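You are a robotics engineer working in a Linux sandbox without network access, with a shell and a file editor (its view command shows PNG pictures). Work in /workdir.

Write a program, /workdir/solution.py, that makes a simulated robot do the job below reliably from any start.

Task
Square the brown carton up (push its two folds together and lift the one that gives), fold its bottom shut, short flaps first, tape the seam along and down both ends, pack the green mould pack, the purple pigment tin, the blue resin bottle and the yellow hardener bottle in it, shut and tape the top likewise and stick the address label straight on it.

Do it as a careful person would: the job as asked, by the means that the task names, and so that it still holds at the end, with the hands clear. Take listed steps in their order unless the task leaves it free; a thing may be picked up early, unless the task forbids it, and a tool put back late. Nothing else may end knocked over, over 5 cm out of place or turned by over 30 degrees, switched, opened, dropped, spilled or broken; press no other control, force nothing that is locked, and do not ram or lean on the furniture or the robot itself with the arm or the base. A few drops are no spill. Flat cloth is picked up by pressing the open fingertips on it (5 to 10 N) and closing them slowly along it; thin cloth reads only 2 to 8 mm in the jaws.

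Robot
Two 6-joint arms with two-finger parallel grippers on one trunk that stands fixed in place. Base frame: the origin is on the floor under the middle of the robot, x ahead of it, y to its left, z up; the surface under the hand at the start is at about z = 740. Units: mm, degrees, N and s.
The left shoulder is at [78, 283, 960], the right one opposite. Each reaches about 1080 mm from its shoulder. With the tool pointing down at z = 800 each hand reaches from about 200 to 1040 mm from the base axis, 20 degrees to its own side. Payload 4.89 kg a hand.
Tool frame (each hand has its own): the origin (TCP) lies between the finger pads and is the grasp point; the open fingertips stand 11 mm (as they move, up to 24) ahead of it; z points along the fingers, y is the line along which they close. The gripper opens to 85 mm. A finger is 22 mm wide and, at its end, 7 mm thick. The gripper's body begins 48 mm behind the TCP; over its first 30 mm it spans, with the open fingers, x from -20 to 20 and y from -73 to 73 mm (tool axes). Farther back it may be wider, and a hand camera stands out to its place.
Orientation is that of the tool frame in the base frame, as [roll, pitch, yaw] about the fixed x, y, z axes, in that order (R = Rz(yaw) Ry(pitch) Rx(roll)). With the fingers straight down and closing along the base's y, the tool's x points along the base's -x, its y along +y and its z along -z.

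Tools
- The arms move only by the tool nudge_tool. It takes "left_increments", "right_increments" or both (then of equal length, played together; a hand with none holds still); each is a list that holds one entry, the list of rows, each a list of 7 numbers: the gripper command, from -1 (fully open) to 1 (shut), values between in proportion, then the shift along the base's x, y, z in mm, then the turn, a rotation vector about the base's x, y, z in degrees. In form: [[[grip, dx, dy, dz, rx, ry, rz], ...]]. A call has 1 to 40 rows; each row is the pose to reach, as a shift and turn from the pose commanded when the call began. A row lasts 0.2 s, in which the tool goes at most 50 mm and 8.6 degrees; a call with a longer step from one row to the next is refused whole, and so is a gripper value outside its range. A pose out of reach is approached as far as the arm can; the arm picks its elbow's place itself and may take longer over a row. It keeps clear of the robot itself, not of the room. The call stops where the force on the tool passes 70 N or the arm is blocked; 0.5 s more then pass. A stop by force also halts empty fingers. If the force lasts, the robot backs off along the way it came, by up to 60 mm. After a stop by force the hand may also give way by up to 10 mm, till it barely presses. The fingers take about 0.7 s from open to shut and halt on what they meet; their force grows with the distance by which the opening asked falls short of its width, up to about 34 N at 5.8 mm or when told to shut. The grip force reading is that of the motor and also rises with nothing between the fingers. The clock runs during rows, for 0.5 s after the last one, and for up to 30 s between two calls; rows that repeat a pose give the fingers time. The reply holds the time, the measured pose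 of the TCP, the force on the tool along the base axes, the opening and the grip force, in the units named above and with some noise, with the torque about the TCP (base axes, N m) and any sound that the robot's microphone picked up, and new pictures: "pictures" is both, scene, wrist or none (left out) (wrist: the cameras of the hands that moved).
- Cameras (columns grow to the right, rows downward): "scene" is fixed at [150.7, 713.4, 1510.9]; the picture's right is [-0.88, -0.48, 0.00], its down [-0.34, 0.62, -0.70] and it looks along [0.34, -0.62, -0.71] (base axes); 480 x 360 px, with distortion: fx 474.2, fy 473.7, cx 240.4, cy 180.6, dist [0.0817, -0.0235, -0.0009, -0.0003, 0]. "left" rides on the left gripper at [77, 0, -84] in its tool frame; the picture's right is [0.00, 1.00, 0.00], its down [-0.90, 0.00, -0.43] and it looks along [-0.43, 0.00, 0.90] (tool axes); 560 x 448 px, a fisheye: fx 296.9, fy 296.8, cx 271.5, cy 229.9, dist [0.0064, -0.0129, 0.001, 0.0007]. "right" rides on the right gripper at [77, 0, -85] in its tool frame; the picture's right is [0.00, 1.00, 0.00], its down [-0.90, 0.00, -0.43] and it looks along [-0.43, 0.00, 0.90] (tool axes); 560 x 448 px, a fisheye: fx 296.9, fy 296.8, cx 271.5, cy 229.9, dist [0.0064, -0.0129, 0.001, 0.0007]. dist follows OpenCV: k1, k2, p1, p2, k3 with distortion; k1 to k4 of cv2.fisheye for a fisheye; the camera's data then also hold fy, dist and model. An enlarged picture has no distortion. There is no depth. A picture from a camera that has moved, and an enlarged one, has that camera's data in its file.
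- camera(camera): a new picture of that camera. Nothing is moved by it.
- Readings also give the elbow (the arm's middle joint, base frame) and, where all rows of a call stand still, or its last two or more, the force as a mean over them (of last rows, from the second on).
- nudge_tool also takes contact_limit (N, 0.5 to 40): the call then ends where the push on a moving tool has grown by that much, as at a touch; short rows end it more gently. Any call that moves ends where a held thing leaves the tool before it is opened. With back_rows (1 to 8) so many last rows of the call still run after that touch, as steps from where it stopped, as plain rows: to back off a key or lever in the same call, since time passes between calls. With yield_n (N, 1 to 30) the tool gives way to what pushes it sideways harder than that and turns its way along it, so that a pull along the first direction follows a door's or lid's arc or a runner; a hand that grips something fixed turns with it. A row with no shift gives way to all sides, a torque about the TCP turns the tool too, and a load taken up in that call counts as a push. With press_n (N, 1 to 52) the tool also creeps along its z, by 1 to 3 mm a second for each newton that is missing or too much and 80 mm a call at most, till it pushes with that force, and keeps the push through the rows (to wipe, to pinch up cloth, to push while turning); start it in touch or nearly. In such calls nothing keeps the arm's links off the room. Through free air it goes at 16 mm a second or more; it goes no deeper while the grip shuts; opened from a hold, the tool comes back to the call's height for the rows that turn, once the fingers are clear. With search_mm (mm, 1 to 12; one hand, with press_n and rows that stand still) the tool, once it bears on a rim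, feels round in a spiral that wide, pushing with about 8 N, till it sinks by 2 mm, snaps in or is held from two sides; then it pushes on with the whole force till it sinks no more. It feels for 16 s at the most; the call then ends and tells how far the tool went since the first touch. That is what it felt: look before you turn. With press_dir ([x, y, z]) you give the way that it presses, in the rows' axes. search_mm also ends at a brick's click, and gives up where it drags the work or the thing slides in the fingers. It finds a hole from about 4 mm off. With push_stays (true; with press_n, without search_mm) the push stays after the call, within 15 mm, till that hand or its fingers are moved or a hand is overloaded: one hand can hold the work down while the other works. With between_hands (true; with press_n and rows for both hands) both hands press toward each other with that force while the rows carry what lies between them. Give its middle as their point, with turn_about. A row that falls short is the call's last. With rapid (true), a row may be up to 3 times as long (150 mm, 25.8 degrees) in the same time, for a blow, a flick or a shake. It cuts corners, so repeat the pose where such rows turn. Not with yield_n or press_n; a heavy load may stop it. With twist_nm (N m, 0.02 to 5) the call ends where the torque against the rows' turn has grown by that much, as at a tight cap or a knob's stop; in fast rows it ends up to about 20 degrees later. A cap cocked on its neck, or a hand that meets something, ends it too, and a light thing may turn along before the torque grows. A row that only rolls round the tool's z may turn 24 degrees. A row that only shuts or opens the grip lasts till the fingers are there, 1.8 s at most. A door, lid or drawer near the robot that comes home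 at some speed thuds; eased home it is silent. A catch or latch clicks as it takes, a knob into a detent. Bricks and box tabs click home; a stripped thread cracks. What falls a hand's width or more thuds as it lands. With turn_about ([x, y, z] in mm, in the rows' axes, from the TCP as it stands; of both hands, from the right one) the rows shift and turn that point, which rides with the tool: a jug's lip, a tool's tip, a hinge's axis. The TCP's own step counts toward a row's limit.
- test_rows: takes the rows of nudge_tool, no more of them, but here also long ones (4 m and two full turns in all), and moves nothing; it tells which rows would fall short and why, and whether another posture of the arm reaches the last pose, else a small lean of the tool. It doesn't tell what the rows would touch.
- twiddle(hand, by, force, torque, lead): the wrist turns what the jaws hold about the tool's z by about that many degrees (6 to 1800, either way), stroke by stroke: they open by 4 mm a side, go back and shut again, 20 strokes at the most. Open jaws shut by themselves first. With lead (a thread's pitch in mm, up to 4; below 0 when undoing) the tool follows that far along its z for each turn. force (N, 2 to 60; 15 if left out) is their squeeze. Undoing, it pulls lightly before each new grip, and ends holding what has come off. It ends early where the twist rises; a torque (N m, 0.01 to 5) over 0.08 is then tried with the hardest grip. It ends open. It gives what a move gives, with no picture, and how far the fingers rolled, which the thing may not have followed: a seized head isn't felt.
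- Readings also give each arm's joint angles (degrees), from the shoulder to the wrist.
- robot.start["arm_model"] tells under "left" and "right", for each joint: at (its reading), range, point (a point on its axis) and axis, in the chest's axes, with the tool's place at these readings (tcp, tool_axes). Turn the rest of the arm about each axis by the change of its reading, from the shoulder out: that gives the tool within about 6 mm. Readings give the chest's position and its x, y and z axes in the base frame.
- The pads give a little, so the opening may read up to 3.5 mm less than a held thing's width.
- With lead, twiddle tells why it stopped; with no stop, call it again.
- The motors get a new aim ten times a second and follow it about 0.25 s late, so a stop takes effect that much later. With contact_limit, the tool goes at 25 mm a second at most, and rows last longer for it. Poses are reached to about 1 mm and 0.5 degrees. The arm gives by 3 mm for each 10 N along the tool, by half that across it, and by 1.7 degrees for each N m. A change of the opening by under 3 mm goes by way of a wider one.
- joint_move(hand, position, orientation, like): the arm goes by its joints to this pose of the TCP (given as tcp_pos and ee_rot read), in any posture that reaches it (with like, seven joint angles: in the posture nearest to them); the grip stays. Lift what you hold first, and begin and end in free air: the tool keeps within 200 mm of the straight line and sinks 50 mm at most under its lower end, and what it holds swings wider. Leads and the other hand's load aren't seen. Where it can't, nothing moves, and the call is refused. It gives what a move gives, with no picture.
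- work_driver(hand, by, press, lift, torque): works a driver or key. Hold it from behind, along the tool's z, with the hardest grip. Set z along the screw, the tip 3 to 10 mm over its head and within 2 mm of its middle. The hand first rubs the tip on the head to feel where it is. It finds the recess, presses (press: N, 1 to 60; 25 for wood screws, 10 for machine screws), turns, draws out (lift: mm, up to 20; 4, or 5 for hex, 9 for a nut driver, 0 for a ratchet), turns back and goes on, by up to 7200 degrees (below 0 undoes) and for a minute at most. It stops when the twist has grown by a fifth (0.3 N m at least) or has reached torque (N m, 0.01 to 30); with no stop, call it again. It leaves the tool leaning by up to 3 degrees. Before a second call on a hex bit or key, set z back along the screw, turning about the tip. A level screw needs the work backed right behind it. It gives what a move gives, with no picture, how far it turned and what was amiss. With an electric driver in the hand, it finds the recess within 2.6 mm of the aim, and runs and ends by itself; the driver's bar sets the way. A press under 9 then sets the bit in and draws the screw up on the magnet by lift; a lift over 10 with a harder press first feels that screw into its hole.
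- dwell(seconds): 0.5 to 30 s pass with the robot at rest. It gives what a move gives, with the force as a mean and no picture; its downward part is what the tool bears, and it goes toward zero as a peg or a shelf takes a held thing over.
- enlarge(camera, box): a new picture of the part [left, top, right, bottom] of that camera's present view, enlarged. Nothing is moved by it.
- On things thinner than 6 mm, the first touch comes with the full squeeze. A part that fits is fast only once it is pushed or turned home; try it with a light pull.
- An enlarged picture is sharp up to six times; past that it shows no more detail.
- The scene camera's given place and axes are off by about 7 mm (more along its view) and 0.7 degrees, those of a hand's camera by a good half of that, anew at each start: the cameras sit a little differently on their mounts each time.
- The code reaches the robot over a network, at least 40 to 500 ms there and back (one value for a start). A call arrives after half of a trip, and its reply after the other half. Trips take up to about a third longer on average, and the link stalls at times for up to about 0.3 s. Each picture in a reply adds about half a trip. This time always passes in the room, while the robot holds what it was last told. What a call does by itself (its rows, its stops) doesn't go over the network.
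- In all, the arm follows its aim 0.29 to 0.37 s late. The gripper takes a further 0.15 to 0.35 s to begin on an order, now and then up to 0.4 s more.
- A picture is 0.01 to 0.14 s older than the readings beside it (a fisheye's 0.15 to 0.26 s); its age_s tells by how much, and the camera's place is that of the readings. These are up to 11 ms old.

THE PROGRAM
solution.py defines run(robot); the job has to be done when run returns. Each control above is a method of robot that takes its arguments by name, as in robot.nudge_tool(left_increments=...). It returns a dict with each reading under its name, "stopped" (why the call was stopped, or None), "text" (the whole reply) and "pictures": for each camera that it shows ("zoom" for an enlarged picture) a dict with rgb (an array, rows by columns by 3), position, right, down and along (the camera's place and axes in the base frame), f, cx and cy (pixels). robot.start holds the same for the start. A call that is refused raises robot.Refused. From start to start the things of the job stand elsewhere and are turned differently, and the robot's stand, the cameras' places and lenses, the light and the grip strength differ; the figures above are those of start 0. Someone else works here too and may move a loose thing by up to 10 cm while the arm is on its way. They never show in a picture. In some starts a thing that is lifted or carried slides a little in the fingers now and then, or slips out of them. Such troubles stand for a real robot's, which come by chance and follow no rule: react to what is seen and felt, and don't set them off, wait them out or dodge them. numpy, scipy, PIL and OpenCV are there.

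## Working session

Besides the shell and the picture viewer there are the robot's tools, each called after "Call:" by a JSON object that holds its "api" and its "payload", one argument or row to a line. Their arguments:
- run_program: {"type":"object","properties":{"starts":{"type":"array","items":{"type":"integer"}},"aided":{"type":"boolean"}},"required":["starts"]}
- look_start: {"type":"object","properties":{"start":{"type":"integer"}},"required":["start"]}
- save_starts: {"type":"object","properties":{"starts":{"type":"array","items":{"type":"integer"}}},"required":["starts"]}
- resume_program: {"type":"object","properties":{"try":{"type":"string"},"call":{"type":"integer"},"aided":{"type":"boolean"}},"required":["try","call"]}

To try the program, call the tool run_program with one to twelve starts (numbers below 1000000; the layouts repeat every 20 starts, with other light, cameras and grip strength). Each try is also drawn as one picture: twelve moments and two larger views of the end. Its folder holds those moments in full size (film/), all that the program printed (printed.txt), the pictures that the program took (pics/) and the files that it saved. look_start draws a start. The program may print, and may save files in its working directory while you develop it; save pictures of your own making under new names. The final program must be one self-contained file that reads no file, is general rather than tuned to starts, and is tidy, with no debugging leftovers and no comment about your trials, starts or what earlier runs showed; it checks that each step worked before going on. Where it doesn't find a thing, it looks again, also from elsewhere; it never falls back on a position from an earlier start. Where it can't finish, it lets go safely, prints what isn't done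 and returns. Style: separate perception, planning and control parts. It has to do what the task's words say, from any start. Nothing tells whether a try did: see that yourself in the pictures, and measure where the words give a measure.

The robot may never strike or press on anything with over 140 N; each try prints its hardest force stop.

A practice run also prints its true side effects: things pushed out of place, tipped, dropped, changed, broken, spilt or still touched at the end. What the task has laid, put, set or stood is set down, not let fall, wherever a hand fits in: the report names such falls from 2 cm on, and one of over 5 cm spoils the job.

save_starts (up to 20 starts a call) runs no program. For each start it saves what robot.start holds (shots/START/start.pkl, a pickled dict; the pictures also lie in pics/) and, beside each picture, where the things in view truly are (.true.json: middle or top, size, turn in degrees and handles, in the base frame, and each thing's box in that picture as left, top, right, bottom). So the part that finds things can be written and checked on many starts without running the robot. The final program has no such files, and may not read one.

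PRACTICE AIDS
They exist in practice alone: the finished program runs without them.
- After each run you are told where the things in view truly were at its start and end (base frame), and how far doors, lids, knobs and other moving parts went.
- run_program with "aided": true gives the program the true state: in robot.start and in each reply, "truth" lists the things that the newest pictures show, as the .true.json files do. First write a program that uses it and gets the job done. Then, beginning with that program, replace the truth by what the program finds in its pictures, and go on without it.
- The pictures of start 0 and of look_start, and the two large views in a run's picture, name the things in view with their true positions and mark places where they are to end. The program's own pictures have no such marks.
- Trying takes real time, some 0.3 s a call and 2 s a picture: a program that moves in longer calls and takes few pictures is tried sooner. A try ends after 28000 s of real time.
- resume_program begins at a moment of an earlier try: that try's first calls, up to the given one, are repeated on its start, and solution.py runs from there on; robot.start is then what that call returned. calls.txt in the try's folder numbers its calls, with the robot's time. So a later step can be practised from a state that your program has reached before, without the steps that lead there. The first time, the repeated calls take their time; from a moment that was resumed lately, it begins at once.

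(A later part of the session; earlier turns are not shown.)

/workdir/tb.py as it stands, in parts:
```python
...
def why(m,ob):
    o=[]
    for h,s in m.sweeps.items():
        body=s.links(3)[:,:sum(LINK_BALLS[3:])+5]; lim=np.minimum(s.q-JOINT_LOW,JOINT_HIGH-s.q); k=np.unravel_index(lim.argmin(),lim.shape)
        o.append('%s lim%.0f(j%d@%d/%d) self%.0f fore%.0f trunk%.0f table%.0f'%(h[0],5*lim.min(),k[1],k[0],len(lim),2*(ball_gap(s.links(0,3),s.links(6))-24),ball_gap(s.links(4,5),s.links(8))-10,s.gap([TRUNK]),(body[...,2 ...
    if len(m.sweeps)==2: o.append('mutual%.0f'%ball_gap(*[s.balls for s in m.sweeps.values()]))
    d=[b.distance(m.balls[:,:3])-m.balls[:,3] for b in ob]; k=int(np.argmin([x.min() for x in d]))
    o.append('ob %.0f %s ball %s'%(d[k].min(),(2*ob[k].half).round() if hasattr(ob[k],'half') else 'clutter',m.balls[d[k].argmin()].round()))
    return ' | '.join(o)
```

```bash
cd /workdir; sed -i 's/s.gap(\[TRUNK\])/s.gaps([TRUNK]).min()/; s/ball_gap(s.links(0,3),s.links(6))/ball_gap(s.links(0,3),s.links(6)).min()/; s/ball_gap(s.links(4,5),s.links(8))/ball_gap(s.links(4,5),s.links(8)).min()/; s/ball_gap(\*\[s.balls for s in m.sweeps.values()\])/ball_gap(*[s.balls for s in m.sweeps.values()]).min()/' tb.py; sleep 45; head -22 v/f1.txt
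```

```text
13 565,155,15 515,180,15 sim 818 calls 390 pics 100 cpu 61 gr35 pu20 bl23 ye45 | ca20 ca19 | ca18 ca45 | ca16 ca45 | gu17 ca38 | ca20 ca15 | ca45 | gr11 | pu24 | bl20 | y
         15247856 function calls (15176504 primitive calls) in 62.251 seconds

   Ordered by: cumulative time

   ncalls  tottime  percall  cumtime  percall filename:lineno(function)
    531/1    0.008    0.000   62.330   62.330 {built-in method builtins.exec}
        1    0.000    0.000   62.330   62.330 fake.py:1(<module>)
        1    0.000    0.000   61.345   61.345 fake.py:32(go)
  734/196    0.111    0.000   57.016    0.291 base.py:150(best_of)
        1    0.000    0.000   50.551   50.551 work.py:338(prepare)
    30/26    0.001    0.000   27.303    1.050 work.py:388(clear)
        4    0.004    0.001   27.257    6.814 work.py:428(park)
    13615    3.611    0.000   27.193    0.002 base.py:312(balls_to)
        4    0.005    0.001   26.663    6.666 plan.py:575(plan_parking)
    12558    0.088    0.000   25.884    0.002 plan.py:583(room)
      682    0.019    0.000   24.781    0.036 plan.py:52(roomiest)
   142675    8.948    0.000   23.174    0.000 base.py:170(distance)
     2266    0.016    0.000   21.104    0.009 plan.py:48(room)
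     1975    0.004    0.000   19.677    0.010 plan.py:53(<lambda>)
        1    0.001    0.001   17.365   17.365 plan.py:709(plan_spots)
        2    0.002    0.001   17.363    8.682 plan.py:680(plan_spot)
```

Call:
{"api": "run_program", "payload": {
  "starts": [20,21,24,26,27,35],
  "aided": true
}}

```text
start 20: the program ran to its end; ended at 418 s after 144 calls; force stops 0; side effects: none; picture: runs/048_start20/film.png
truly, at the start (base frame, mm): brown carton middle [426.0, 125.0, 742.0], turned -96.0 degrees; green mould pack middle [290.0, -169.0, 761.0], turned -87.0 degrees; brown carton inside top [381.0, 129.0, 808.0], turned -96.0 degrees; purple pigment tin middle [265.0, -101.0, 756.0], turned 173.0 degrees; blue resin bottle middle [419.0, -162.0, 780.0], turned -58.0 degrees; yellow hardener bottle middle [590.0, -5.0, 775.0], turned -137.0 degrees; address label middle [568.0, -120.0, 815.0], turned -90.0 degrees; carton leaflet middle [737.0, 196.0, 873.0], turned -88.0 degrees; label feeder middle [648.0, -119.0, 808.0], turned -90.0 degrees; red tape gun middle [464.0, 329.0, 769.0], turned -2.0 degrees; red cottage roof middle [532.0, -288.0, 771.0], turned -90.0 degrees; upper cottage storey middle [435.0, -258.0, 767.0], turned -110.0 degrees; brown carton left top flap middle [508.0, 147.0, 748.0], turned to 0.0 degrees (shut 90.0, open 0.0); door lever middle [922.0, 611.0, 1021.0], turned to -0.0 degrees (shut 0.0, open 40.0); brown carton front top flap middle [509.0, 117.0, 742.0], turned to 0.0 degrees (shut 90.0, open 0.0); brown carton back top flap middle [497.0, -12.0, 750.0], turned to 0.0 degrees (shut 90.0, open 0.0)
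truly, at the end (base frame, mm): brown carton middle [416.0, 129.0, 856.0], turned -180.0 degrees; green mould pack middle [290.0, -169.0, 761.0], turned -87.0 degrees; brown carton inside top [416.0, 62.0, 901.0], turned -180.0 degrees; purple pigment tin middle [524.0, -181.0, 756.0], turned 174.0 degrees; blue resin bottle middle [619.0, -220.0, 780.0], turned -148.0 degrees; yellow hardener bottle middle [369.0, -204.0, 775.0], turned -137.0 degrees; address label middle [568.0, -120.0, 815.0], turned -90.0 degrees; brown carton front bottom flap middle [416.0, 103.0, 928.0], turned to 50.8 degrees (shut 90.0, open 0.0); brown carton left bottom flap middle [477.0, 64.0, 898.0], turned to 99.1 degrees (shut 90.0, open 0.0); brown carton left wall middle [510.0, 63.0, 856.0], turned to 87.0 degrees (shut 90.0, open 0.0); brown carton back bottom flap middle [410.0, 21.0, 929.0], turned to 49.1 degrees (shut 90.0, open 0.0); brown carton right bottom flap middle [349.0, 60.0, 898.0], turned to 99.8 degrees (shut 90.0, open 0.0); red tape gun middle [456.0, 308.0, 789.0], turned -45.0 degrees; brown carton back wall middle [410.0, -5.0, 856.0], turned to 93.0 degrees (shut 90.0, open 0.0); brown carton left top flap middle [510.0, 63.0, 777.0], turned to 0.0 degrees (shut 90.0, open 0.0); brown carton front top flap middle [416.0, 129.0, 773.0], turned to 0.9 degrees (shut 90.0, open 0.0)
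truly, parts that move: brown carton left top flap turns from 90 (shut) to 0 (open) degrees: 0 at the start, 0 to 0 on the way, 0 at the end; door lever turns from 0 (shut) to 40 (open) degrees: -0 at the start, -0 to -0 on the way, -0 at the end; brown carton front top flap turns from 90 (shut) to 0 (open) degrees: 0 at the start, -0.8 to 0.9 on the way, 0.9 at the end; brown carton back top flap turns from 90 (shut) to 0 (open) degrees: 0 at the start, 0 to 1 on the way, 0.4 at the end; brown carton right wall turns from 90 (shut) to 0 (open) degrees: 2 at the start, 2 to 89.5 on the way, 87 at the end; brown carton left wall turns from 90 (shut) to 0 (open) degrees: 2 at the start, 2 to 134.7 on the way, 87 at the end; brown carton left bottom flap turns from 90 (shut) to 0 (open) degrees: 0 at the start, 0 to 153.1 on the way, 99.1 at the end; light switch rocker turns from -7 (shut) to 7 (open) degrees: 7 at the start, 7 to 7 on the way, 7 at the end
FAILED tape its bottom Failed('the hands are stopped on their way')
clock 387.1 calls 137

start 21: the program ran to its end; ended at 951 s after 384 calls; force stops 0; side effects: none; picture: runs/048_start21/film.png
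truly, at the start (base frame, mm): green mould pack middle [417.0, -212.0, 761.0], turned 111.0 degrees; brown carton inside top [402.0, 82.0, 808.0], turned -90.0 degrees; purple pigment tin middle [272.0, -282.0, 756.0], turned -17.0 degrees; blue resin bottle middle [497.0, -220.0, 780.0], turned 26.0 degrees; yellow hardener bottle middle [616.0, -125.0, 775.0], turned 17.0 degrees; address label middle [649.0, -199.0, 815.0], turned -106.0 degrees; upper cottage storey middle [485.0, -308.0, 767.0], turned -110.0 degrees; red cottage roof middle [582.0, -338.0, 771.0], turned -90.0 degrees; red tape gun middle [538.0, 261.0, 769.0], turned -1.0 degrees; label feeder middle [726.0, -220.0, 808.0], turned -106.0 degrees; lower cottage storey middle [407.0, -353.0, 763.0], turned -75.0 degrees; brown carton left top flap middle [527.0, 112.0, 748.0], turned to 0.0 degrees (shut 90.0, open 0.0); brown carton front top flap middle [531.0, 82.0, 742.0], turned to 0.0 degrees (shut 90.0, open 0.0); carton leaflet middle [811.0, 110.0, 873.0], turned -88.0 degrees; brown carton left wall middle [447.0, 112.0, 748.0], turned to 2.0 degrees (shut 90.0, open 0.0); brown carton right top flap middle [527.0, -78.0, 744.0], turned to -0.0 degrees (shut 90.0, open 0.0)
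truly, at the end (base frame, mm): brown carton middle [514.0, 114.0, 792.0], turned -1.0 degrees; address label middle [515.0, 14.0, 845.0], turned -90.0 degrees; brown carton front top flap middle [514.0, 81.0, 843.0], turned to 90.4 degrees (shut 90.0, open 0.0); brown carton right top flap middle [580.0, 46.0, 837.0], turned to 93.1 degrees (shut 90.0, open 0.0); brown carton back top flap middle [520.0, 14.0, 843.0], turned to 90.3 degrees (shut 90.0, open 0.0); brown carton left top flap middle [453.0, 50.0, 838.0], turned to 92.7 degrees (shut 90.0, open 0.0); brown carton right wall middle [613.0, 47.0, 792.0], turned to 87.0 degrees (shut 90.0, open 0.0); brown carton back wall middle [519.0, -19.0, 792.0], turned to 93.0 degrees (shut 90.0, open 0.0); brown carton left wall middle [420.0, 48.0, 792.0], turned to 87.0 degrees (shut 90.0, open 0.0); carton leaflet middle [813.0, 110.0, 873.0], turned -89.0 degrees; red tape gun middle [539.0, 260.0, 769.0], turned -1.0 degrees; light switch rocker middle [936.0, 100.0, 1193.0], turned to 7.0 degrees (shut -7.0, open 7.0); upper cottage storey middle [485.0, -308.0, 767.0], turned -110.0 degrees; red turret top middle [332.0, -293.0, 754.0], turned -90.0 degrees; lower cottage storey middle [407.0, -353.0, 763.0], turned -75.0 degrees; red cottage roof middle [582.0, -338.0, 771.0], turned -90.0 degrees
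truly, parts that move: brown carton left top flap turns from 90 (shut) to 0 (open) degrees: 0 at the start, 0 to 153.9 on the way, 92.7 at the end; brown carton front top flap turns from 90 (shut) to 0 (open) degrees: 0 at the start, -105.8 to 90.4 on the way, 90.4 at the end; brown carton left wall turns from 90 (shut) to 0 (open) degrees: 2 at the start, 2 to 134.7 on the way, 87 at the end; brown carton right top flap turns from 90 (shut) to 0 (open) degrees: -0 at the start, -0 to 154.6 on the way, 93.1 at the end; brown carton left bottom flap turns from 90 (shut) to 0 (open) degrees: 0 at the start, 0 to 161 on the way, 89.6 at the end; light switch rocker turns from -7 (shut) to 7 (open) degrees: 7 at the start, 7 to 7 on the way, 7 at the end; brown carton back top flap turns from 90 (shut) to 0 (open) degrees: 0 at the start, -111 to 90.5 on the way, 90.3 at the end; brown carton back wall turns from 90 (shut) to 0 (open) degrees: 178 at the start, 45.3 to 178 on the way, 93 at the end
ALL DONE
clock 948.2 calls 382

start 24: the program ran to its end; ended at 1024 s after 345 calls; force stops 0; side effects: none; picture: runs/048_start24/film.png
truly, at the start (base frame, mm): brown carton middle [441.0, 20.0, 742.0], turned -106.0 degrees; green mould pack middle [390.0, -250.0, 761.0], turned -125.0 degrees; brown carton inside top [398.0, 32.0, 808.0], turned -106.0 degrees; purple pigment tin middle [282.0, -272.0, 756.0], turned 17.0 degrees; blue resin bottle middle [349.0, -330.0, 780.0], turned 19.0 degrees; yellow hardener bottle middle [552.0, -232.0, 775.0], turned -113.0 degrees; address label middle [615.0, -259.0, 815.0], turned -101.0 degrees; red cottage roof middle [532.0, -388.0, 771.0], turned -90.0 degrees; carton leaflet middle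 [726.0, 37.0, 873.0], turned -93.0 degrees; upper cottage storey middle [435.0, -358.0, 767.0], turned -110.0 degrees; garden leaflet middle [726.0, -588.0, 873.0], turned -90.0 degrees; brown carton left top flap middle [526.0, 28.0, 748.0], turned to 0.0 degrees (shut 90.0, open 0.0); lower cottage storey middle [357.0, -403.0, 763.0], turned -75.0 degrees; brown carton left wall middle [449.0, 49.0, 748.0], turned to 2.0 degrees (shut 90.0, open 0.0); brown carton front top flap middle [522.0, -2.0, 742.0], turned to 0.0 degrees (shut 90.0, open 0.0); garden base middle [432.0, -588.0, 753.0], turned -90.0 degrees
truly, at the end (base frame, mm): brown carton middle [495.0, 64.0, 792.0], turned -32.0 degrees; green mould pack middle [443.0, -22.0, 764.0], turned -122.0 degrees; address label middle [615.0, -259.0, 815.0], turned -101.0 degrees; brown carton front top flap middle [483.0, 46.0, 868.0], turned to 41.0 degrees (shut 90.0, open 0.0); brown carton left top flap middle [409.0, 42.0, 838.0], turned to 92.7 degrees (shut 90.0, open 0.0); red tape gun middle [463.0, 216.0, 769.0], turned -4.0 degrees; brown carton left wall middle [380.0, 58.0, 792.0], turned to 87.0 degrees (shut 90.0, open 0.0); brown carton back top flap middle [440.0, -34.0, 869.0], turned to 39.6 degrees (shut 90.0, open 0.0); brown carton right top flap middle [515.0, -29.0, 837.0], turned to 93.4 degrees (shut 90.0, open 0.0); brown carton back wall middle [429.0, -52.0, 792.0], turned to 93.0 degrees (shut 90.0, open 0.0); brown carton right bottom flap middle [515.0, -29.0, 747.0], turned to 92.3 degrees (shut 90.0, open 0.0); carton leaflet middle [726.0, 37.0, 873.0], turned -93.0 degrees
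truly, parts that move: brown carton left top flap turns from 90 (shut) to 0 (open) degrees: 0 at the start, 0 to 153.8 on the way, 92.7 at the end; brown carton left wall turns from 90 (shut) to 0 (open) degrees: 2 at the start, 2 to 134.8 on the way, 87 at the end; brown carton front top flap turns from 90 (shut) to 0 (open) degrees: 0 at the start, -108.1 to 85.3 on the way, 41 at the end; brown carton right top flap turns from 90 (shut) to 0 (open) degrees: -0 at the start, -0 to 155 on the way, 93.4 at the end; brown carton right wall turns from 90 (shut) to 0 (open) degrees: 2 at the start, 2 to 92.9 on the way, 87 at the end; brown carton back top flap turns from 90 (shut) to 0 (open) degrees: 0 at the start, -111.7 to 85.2 on the way, 39.6 at the end; brown carton back wall turns from 90 (shut) to 0 (open) degrees: 178 at the start, 45.2 to 178 on the way, 93 at the end; brown carton back bottom flap turns from 90 (shut) to 0 (open) degrees: 0 at the start, -1.2 to 90.5 on the way, 90 at the end
FAILED tape its top Failed('there is no room for the hands at the carton')
clock 995.8 calls 339

start 26: the program ran to its end; ended at 1074 s after 403 calls; force stops 0; side effects: none; picture: runs/048_start26/film.png
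truly, at the start (base frame, mm): brown carton middle [452.0, -28.0, 742.0], turned -125.0 degrees; green mould pack middle [574.0, -193.0, 761.0], turned 1.0 degrees; brown carton inside top [416.0, -2.0, 808.0], turned -125.0 degrees; purple pigment tin middle [245.0, -230.0, 756.0], turned 162.0 degrees; blue resin bottle middle [595.0, 67.0, 780.0], turned -66.0 degrees; yellow hardener bottle middle [242.0, 0.0, 775.0], turned 55.0 degrees; address label middle [616.0, -237.0, 815.0], turned -79.0 degrees; carton leaflet middle [767.0, 128.0, 873.0], turned -92.0 degrees; red cottage roof middle [532.0, -338.0, 771.0], turned -90.0 degrees; label feeder middle [695.0, -222.0, 808.0], turned -79.0 degrees; red tape gun middle [388.0, 258.0, 769.0], turned -1.0 degrees; garden leaflet middle [726.0, -538.0, 873.0], turned -90.0 degrees; brown carton left wall middle [470.0, -3.0, 748.0], turned to 2.0 degrees (shut 90.0, open 0.0); brown carton left bottom flap middle [404.0, 43.0, 748.0], turned to 0.0 degrees (shut 90.0, open 0.0); upper cottage storey middle [435.0, -308.0, 767.0], turned -110.0 degrees; brown carton left top flap middle [535.0, -49.0, 748.0], turned to 0.0 degrees (shut 90.0, open 0.0)
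truly, at the end (base frame, mm): brown carton middle [489.0, 125.0, 792.0], turned 2.0 degrees; address label middle [493.0, 27.0, 845.0], turned -86.0 degrees; brown carton right top flap middle [555.0, 59.0, 839.0], turned to 90.8 degrees (shut 90.0, open 0.0); brown carton front top flap middle [490.0, 91.0, 843.0], turned to 90.4 degrees (shut 90.0, open 0.0); brown carton back top flap middle [494.0, 24.0, 843.0], turned to 90.3 degrees (shut 90.0, open 0.0); brown carton left top flap middle [428.0, 56.0, 838.0], turned to 92.1 degrees (shut 90.0, open 0.0); brown carton right wall middle [588.0, 61.0, 792.0], turned to 89.1 degrees (shut 90.0, open 0.0); brown carton back wall middle [495.0, -9.0, 792.0], turned to 90.9 degrees (shut 90.0, open 0.0); brown carton left wall middle [395.0, 55.0, 792.0], turned to 89.1 degrees (shut 90.0, open 0.0); carton leaflet middle [768.0, 129.0, 873.0], turned -92.0 degrees; light switch rocker middle [885.0, 100.0, 1193.0], turned to 7.0 degrees (shut -7.0, open 7.0); red tape gun middle [391.0, 259.0, 769.0], turned 0.0 degrees; upper cottage storey middle [435.0, -308.0, 767.0], turned -110.0 degrees; red turret top middle [282.0, -293.0, 754.0], turned -90.0 degrees; lower cottage storey middle [357.0, -353.0, 763.0], turned -75.0 degrees; label feeder middle [695.0, -222.0, 808.0], turned -79.0 degrees
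truly, parts that move: brown carton left wall turns from 90 (shut) to 0 (open) degrees: 2 at the start, 2 to 134.7 on the way, 89.1 at the end; brown carton left bottom flap turns from 90 (shut) to 0 (open) degrees: 0 at the start, 0 to 141.9 on the way, 89.6 at the end; brown carton left top flap turns from 90 (shut) to 0 (open) degrees: 0 at the start, 0 to 153.5 on the way, 92.1 at the end; light switch rocker turns from -7 (shut) to 7 (open) degrees: 7 at the start, 7 to 7 on the way, 7 at the end; brown carton back top flap turns from 90 (shut) to 0 (open) degrees: 0 at the start, -109.8 to 90.4 on the way, 90.3 at the end; brown carton back wall turns from 90 (shut) to 0 (open) degrees: 178 at the start, 45.3 to 178 on the way, 90.9 at the end; brown carton right bottom flap turns from 90 (shut) to 0 (open) degrees: -0 at the start, -0 to 165.9 on the way, 97 at the end; door lever turns from 0 (shut) to 40 (open) degrees: -0 at the start, -0 to -0 on the way, -0 at the end
ALL DONE
clock 1070.6 calls 401

start 27: the program ran to its end; ended at 488 s after 180 calls; force stops 0; side effects: none; picture: runs/048_start27/film.png
truly, at the start (base frame, mm): brown carton middle [353.0, 8.0, 742.0], turned -76.0 degrees; green mould pack middle [411.0, -268.0, 761.0], turned -83.0 degrees; brown carton inside top [310.0, -3.0, 808.0], turned -76.0 degrees; purple pigment tin middle [237.0, -143.0, 756.0], turned 139.0 degrees; blue resin bottle middle [655.0, -331.0, 780.0], turned -73.0 degrees; yellow hardener bottle middle [512.0, -246.0, 775.0], turned 64.0 degrees; address label middle [614.0, -210.0, 815.0], turned -102.0 degrees; carton leaflet middle [727.0, 95.0, 873.0], turned -96.0 degrees; garden leaflet middle [726.0, -588.0, 873.0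], turned -90.0 degrees; brown carton front top flap middle [434.0, 28.0, 742.0], turned to 0.0 degrees (shut 90.0, open 0.0); brown carton left top flap middle [423.0, 56.0, 748.0], turned to 0.0 degrees (shut 90.0, open 0.0); brown carton back top flap middle [466.0, -98.0, 750.0], turned to 0.0 degrees (shut 90.0, open 0.0); red cottage roof middle [532.0, -388.0, 771.0], turned -90.0 degrees; brown carton right top flap middle [470.0, -128.0, 744.0], turned to -0.0 degrees (shut 90.0, open 0.0); garden base middle [432.0, -588.0, 753.0], turned -90.0 degrees; light switch rocker middle [885.0, 50.0, 1193.0], turned to 7.0 degrees (shut -7.0, open 7.0)
truly, at the end (base frame, mm): brown carton middle [500.0, 68.0, 792.0], turned -32.0 degrees; green mould pack middle [253.0, -268.0, 761.0], turned -83.0 degrees; brown carton inside top [465.0, 11.0, 748.0], turned -32.0 degrees; purple pigment tin middle [237.0, -143.0, 756.0], turned 139.0 degrees; blue resin bottle middle [655.0, -331.0, 780.0], turned -73.0 degrees; yellow hardener bottle middle [512.0, -246.0, 775.0], turned 64.0 degrees; address label middle [614.0, -210.0, 815.0], turned -102.0 degrees; brown carton front top flap middle [514.0, 92.0, 861.0], turned to -57.4 degrees (shut 90.0, open 0.0); brown carton back top flap middle [420.0, -72.0, 861.0], turned to -56.4 degrees (shut 90.0, open 0.0); brown carton right top flap middle [550.0, -41.0, 872.0], turned to 0.0 degrees (shut 90.0, open 0.0); brown carton left top flap middle [385.0, 60.0, 872.0], turned to 0.1 degrees (shut 90.0, open 0.0); brown carton back wall middle [435.0, -49.0, 792.0], turned to 92.8 degrees (shut 90.0, open 0.0); carton leaflet middle [727.0, 95.0, 873.0], turned -96.0 degrees; brown carton right wall middle [550.0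, -41.0, 792.0], turned to 87.2 degrees (shut 90.0, open 0.0); brown carton left wall middle [385.0, 60.0, 792.0], turned to 87.2 degrees (shut 90.0, open 0.0); brown carton front bottom flap middle [482.0, 40.0, 742.0], turned to 90.4 degrees (shut 90.0, open 0.0)
truly, parts that move: brown carton front top flap turns from 90 (shut) to 0 (open) degrees: 0 at the start, -109.9 to 0.9 on the way, -57.4 at the end; brown carton left top flap turns from 90 (shut) to 0 (open) degrees: 0 at the start, 0 to 0.1 on the way, 0.1 at the end; brown carton back top flap turns from 90 (shut) to 0 (open) degrees: 0 at the start, -107.9 to 1.2 on the way, -56.4 at the end; brown carton right top flap turns from 90 (shut) to 0 (open) degrees: -0 at the start, -0 to -0 on the way, 0 at the end; light switch rocker turns from -7 (shut) to 7 (open) degrees: 7 at the start, 7 to 7 on the way, 7 at the end; brown carton right wall turns from 90 (shut) to 0 (open) degrees: 2 at the start, 2 to 91.2 on the way, 87.2 at the end; brown carton back wall turns from 90 (shut) to 0 (open) degrees: 178 at the start, 45.4 to 178 on the way, 92.8 at the end; brown carton right bottom flap turns from 90 (shut) to 0 (open) degrees: -0 at the start, -0 to 155.2 on the way, 93.4 at the end
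FAILED pack the green mould pack Failed('there is no free way for the hands')
clock 481.6 calls 178

start 35: the program ran to its end; ended at 979 s after 395 calls; force stops 0; side effects: none; picture: runs/048_start35/film.png
truly, at the start (base frame, mm): brown carton middle [531.0, 115.0, 742.0], turned -62.0 degrees; green mould pack middle [482.0, -159.0, 761.0], turned -86.0 degrees; brown carton inside top [491.0, 94.0, 808.0], turned -62.0 degrees; purple pigment tin middle [347.0, -49.0, 756.0], turned 129.0 degrees; blue resin bottle middle [735.0, -64.0, 780.0], turned 78.0 degrees; yellow hardener bottle middle [319.0, -136.0, 775.0], turned -179.0 degrees; address label middle [567.0, -153.0, 815.0], turned -95.0 degrees; upper cottage storey middle [535.0, -258.0, 767.0], turned -110.0 degrees; lower cottage storey middle [457.0, -303.0, 763.0], turned -75.0 degrees; red cottage roof middle [632.0, -288.0, 771.0], turned -90.0 degrees; label feeder middle [647.0, -160.0, 808.0], turned -95.0 degrees; red turret top middle [382.0, -243.0, 754.0], turned -90.0 degrees; battery tea light middle [372.0, -323.0, 757.0], turned -90.0 degrees; fir tree middle [377.0, -406.0, 773.0], turned -90.0 degrees; garden base middle [532.0, -488.0, 753.0], turned -90.0 degrees; red tape gun middle [544.0, 325.0, 769.0], turned 1.0 degrees
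truly, at the end (base frame, mm): brown carton middle [511.0, 102.0, 792.0], turned 0.0 degrees; address label middle [514.0, 6.0, 845.0], turned -89.0 degrees; brown carton front top flap middle [511.0, 69.0, 843.0], turned to 90.4 degrees (shut 90.0, open 0.0); brown carton right top flap middle [576.0, 35.0, 837.0], turned to 93.7 degrees (shut 90.0, open 0.0); brown carton back top flap middle [514.0, 2.0, 843.0], turned to 90.3 degrees (shut 90.0, open 0.0); brown carton left top flap middle [449.0, 35.0, 838.0], turned to 91.4 degrees (shut 90.0, open 0.0); brown carton right wall middle [610.0, 36.0, 792.0], turned to 89.0 degrees (shut 90.0, open 0.0); brown carton back wall middle [514.0, -31.0, 792.0], turned to 91.0 degrees (shut 90.0, open 0.0); brown carton left wall middle [416.0, 35.0, 792.0], turned to 89.0 degrees (shut 90.0, open 0.0); red turret top middle [382.0, -243.0, 754.0], turned -90.0 degrees; label feeder middle [647.0, -160.0, 808.0], turned -95.0 degrees; upper cottage storey middle [535.0, -258.0, 767.0], turned -110.0 degrees; lower cottage storey middle [457.0, -303.0, 763.0], turned -75.0 degrees; red tape gun middle [543.0, 325.0, 769.0], turned 1.0 degrees; carton leaflet middle [880.0, 52.0, 873.0], turned -90.0 degrees; battery tea light middle [372.0, -323.0, 757.0], turned -90.0 degrees
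truly, parts that move: brown carton left wall turns from 90 (shut) to 0 (open) degrees: 2 at the start, 2 to 135 on the way, 89 at the end; brown carton left bottom flap turns from 90 (shut) to 0 (open) degrees: 0 at the start, 0 to 148.8 on the way, 89.6 at the end; brown carton left top flap turns from 90 (shut) to 0 (open) degrees: 0 at the start, 0 to 151.6 on the way, 91.4 at the end; light switch rocker turns from -7 (shut) to 7 (open) degrees: 7 at the start, 7 to 7 on the way, 7 at the end; brown carton front top flap turns from 90 (shut) to 0 (open) degrees: 0 at the start, -112.7 to 90.5 on the way, 90.4 at the end; brown carton back top flap turns from 90 (shut) to 0 (open) degrees: 0 at the start, -105.9 to 90.5 on the way, 90.3 at the end; brown carton back bottom flap turns from 90 (shut) to 0 (open) degrees: 0 at the start, 0 to 90.7 on the way, 90 at the end; brown carton back wall turns from 90 (shut) to 0 (open) degrees: 178 at the start, 45 to 178 on the way, 91 at the end
ALL DONE
clock 976.4 calls 393
```

```bash
cd /workdir && ls && wc -l base.py eyes.py plan.py work.py dev.py fake.py && ./lg.sh 048_start20 120 144 220
```

```text
__pycache__
base.py
dev.py
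e1.py
ed.py
eyes.py
fake.py
lg.sh
m.py
old
pics
plan.py
runs
shots
sn.py
solution.py
start0
sv.py
t1.py
t2.py
t3.py
tb.py
v
work.py
   519 base.py
   633 eyes.py
   721 plan.py
   777 work.py
   114 dev.py
    57 fake.py
  2821 total
 truth C[416. 129. 856.] y-180 t90 babofl=49 bawa=93 frbofl=51 frtofl=1 lebofl=99 lewa=87 ribofl=100 riwa=87
 place_carton [413.5 62.5 856. ] yaw 1.1 score 0.43 upper [101. 69. 103. 51.]
 place_carton [412.9 62.5 856. ] yaw 0.8 score 0.50 upper [101. 48. 103. 48.]
===== 4 tape its bottom after call 120
121 t354 go_to.go_to.travel.<genexpr>:127 l[148 860 1099]e[-1.7 0.1 -0.6] F[-0.1 0.9 0.2] o84.8 r[415 315 898]e[0.5 1.3 -0.9] F[0.2 -0.3 0.3] o60.3 
 truth C[416. 129. 856.] y-180 t90 babofl=49 frbofl=51 frtofl=1 lebofl=99 lewa=87 ribofl=100 riwa=87
 find gun got-true [0.3 1.2] 0.4 | known-true [-1.2 1.3] 0.0 | got-known [1.4 -0.1] 0.4 0.2s
 approached gun margin 37
123 t357 tape.grasp:700 r[415 316 813]e[0.6 2.3 -1.3] F[0.3 0.7 0.1] o60.3 
 truth C[416. 129. 856.] y-180 t90 frbofl=51 frtofl=1 lebofl=99 lewa=87 ribofl=100 riwa=87
 find gun got-true [0.3 1.4] 0.5 | known-true [-1.2 1.3] 0.0 | got-known [1.4 0.2] 0.5 0.2s
125 t361 tape.grasp:700 r[415 314 769]e[0.6 0.2 -0.1] F[1.4 -0.2 -0.3] o60.3 
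126 t364 grasp.grip:379 r[415 314 769]e[0.6 0.1 0. ] F[0.2 -0.3 -0. ] o22.0 
127 t365 lift_gun.grip:617 r[415 314 769]e[0.6 0.1 0. ] F[-0.2 -0.3 0.2] o22.0 
128 t368 tape.lift_gun:703 r[460 311 868]e[-0.8 -1.2 0.8] F[-0. -0.2 -4. ] o22.0 
129 t370 lift_gun.grip:621 r[460 311 869]e[-0.8 -1.1 1.4] F[0. -0.2 -4.1] o22.0 
130 t373 tape.lift_gun:703 r[444 312 968]e[0.2 -0.6 -0.5] F[-0.2 -0.1 -3.5] o22.0 
 ** moved red tape gun [464.0, 329.0, 769.0] -> [498.0, 328.0, 954.0] yaw -2.0 -2.0 tilt 21
 truth C[416. 129. 856.] y-180 t90 babofl=49 bawa=93 frbofl=51 frtofl=1 lebofl=99 lewa=87 ribofl=100
 find_grip [-54.3 -19.5 -5.2] -36.2
132 t377 go_to.go_to.travel.<genexpr>:127 l[240 504 1055]e[-115.8 442.4 54.2] F[-0.1 -0.9 0.3] o70.1 r[523 190 1040]e[-78.6 120.2 -68.1] F[0.4 0.2 -4.3] o22.0 UNREACH 1.3, 110.7, 68.1, -98.0]
right_elbow: [229.6, -288.9, 1327.7]
left joints allow a turn about the tool's z of: [0.0, -250.0]
right joints allow a turn about the tool's z of: [270.0, -70.0]
chest position: [0.1, -0.2, 959.9]
chest axes: [[1.0, -0.0001, -0.0001], [0.0001, 1.0, 0.0], [0.0001, 0.0, 1.0]]
133 t380 travel.rise:129 l[241 507 1094]e[0.3 3.2 -1.3] F[-0.1 -0.3 0.7] o70.1 r[523 191 1095]e[0.1 0.7 -0.1] F[-0.6 0.5 -3.3] o22.0 
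134 t381 go_to.go_to.travel.<genexpr>:127 l[242 499 1092]e[-114.3 437.1 90.9] F[-0.2 0.3 -0.9] o70.1 UNREACH 22.0
right_grasp_force: 23.9
right_joint angles: [35.8, 29.4, 0.0, 64.9, 103.2, 68.1, -97.9]
right_elbow: [224.4, -292.2, 1332.5]
left joints allow a turn about the tool's z of: [100.0, -240.0]
chest position: [0.1, -0.1, 959.9]
chest axes: [[1.0, 0.0, -0.0001], [0.0, 1.0, 0.0], [0.0001, 0.0, 1.0]]
135 t383 travel.rise:129 l[241 498 1136]e[-0.5 -1.2 0.9] F[0. 0. -0.1] o70.1 r[523 191 1134]e[-0.3 0.6 -1.1] F[0.5 0.3 -5.4] o22.0 
136 t385 go_to.go_to.travel.<genexpr>:127 l[244 488 1133]e[-112. 426. 131.8] F[0.4 -0.4 0.1] o70.1 UNREACH opening: 22.0
right_grasp_force: 23.2
right_joint angles: [35.8, 29.2, 0.0, 59.4, 97.6, 68.1, -97.9]
right_elbow: [226.1, -295.0, 1330.8]
left joints allow a turn about the tool's z of: [100.0, -240.0]
chest position: [0.0, -0.1, 959.9]
chest axes: [[1.0, 0.0, 0.0], [0.0, 1.0, 0.0], [0.0, 0.0, 1.0]]
137 t387 travel.rise:129 l[244 487 1174]e[-0.4 -0.3 -1.2] F[-0.3 -0.3 0.6] o70.1 r[523 191 1174]e[0. 0.9 -0.9] F[0.5 0.4 -3.8] o22.0 
FAILED tape its bottom Failed('the hands are stopped on their way') Traceback (most recent call last):
 ~~~~^^
 ~~~~~~~~~~~~~~^^
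 (first, middle, last), grip = self.aim_gun()
 ~~~~~~~~~~~~^^
base.Failed: the hands are stopped on their way

 ** moved red tape gun [498.0, 328.0, 954.0] -> [565.0, 184.0, 1136.0] yaw -2.0 -29.0 tilt 57
 truth C[416. 129. 856.] y-180 t90 babofl=49 bawa=93 frbofl=51 lebofl=99 lewa=87 ribofl=100 riwa=87
139 t397 let_go.lower:105 r[523 190 1055]e[0. 0. -0.9] F[0.8 0. -4.4] o22.0 
140 t406 let_go.lower:105 r[522 191 936]e[-0.8 0.6 -0.7] F[0.6 0.7 -4.6] o22.0 
141 t408 let_go.lower:105 r[523 191 922] F[-0.6 1. -3.6] o22.0 STOP 7r force on the
142 t409 let_go.lower:105 r[524 190 921] F[0.4 -0.3 -4.7] o22.0 STOP 3r force on the
143 t412 release.grip:89 r[524 191 922]e[0.3 0.3 0.5] F[-0.1 -0. -0.9] o51.8 
144 t418 let_go.rise:107 l[244 487 1174]e[-0.3 -0.2 -0.7] F[0.9 0.1 -0.4] o70.1 r[523 189 1062]e[-0.7 -1.1 1.8] F[-0.3 -0.7 0.3] o51.8 
```

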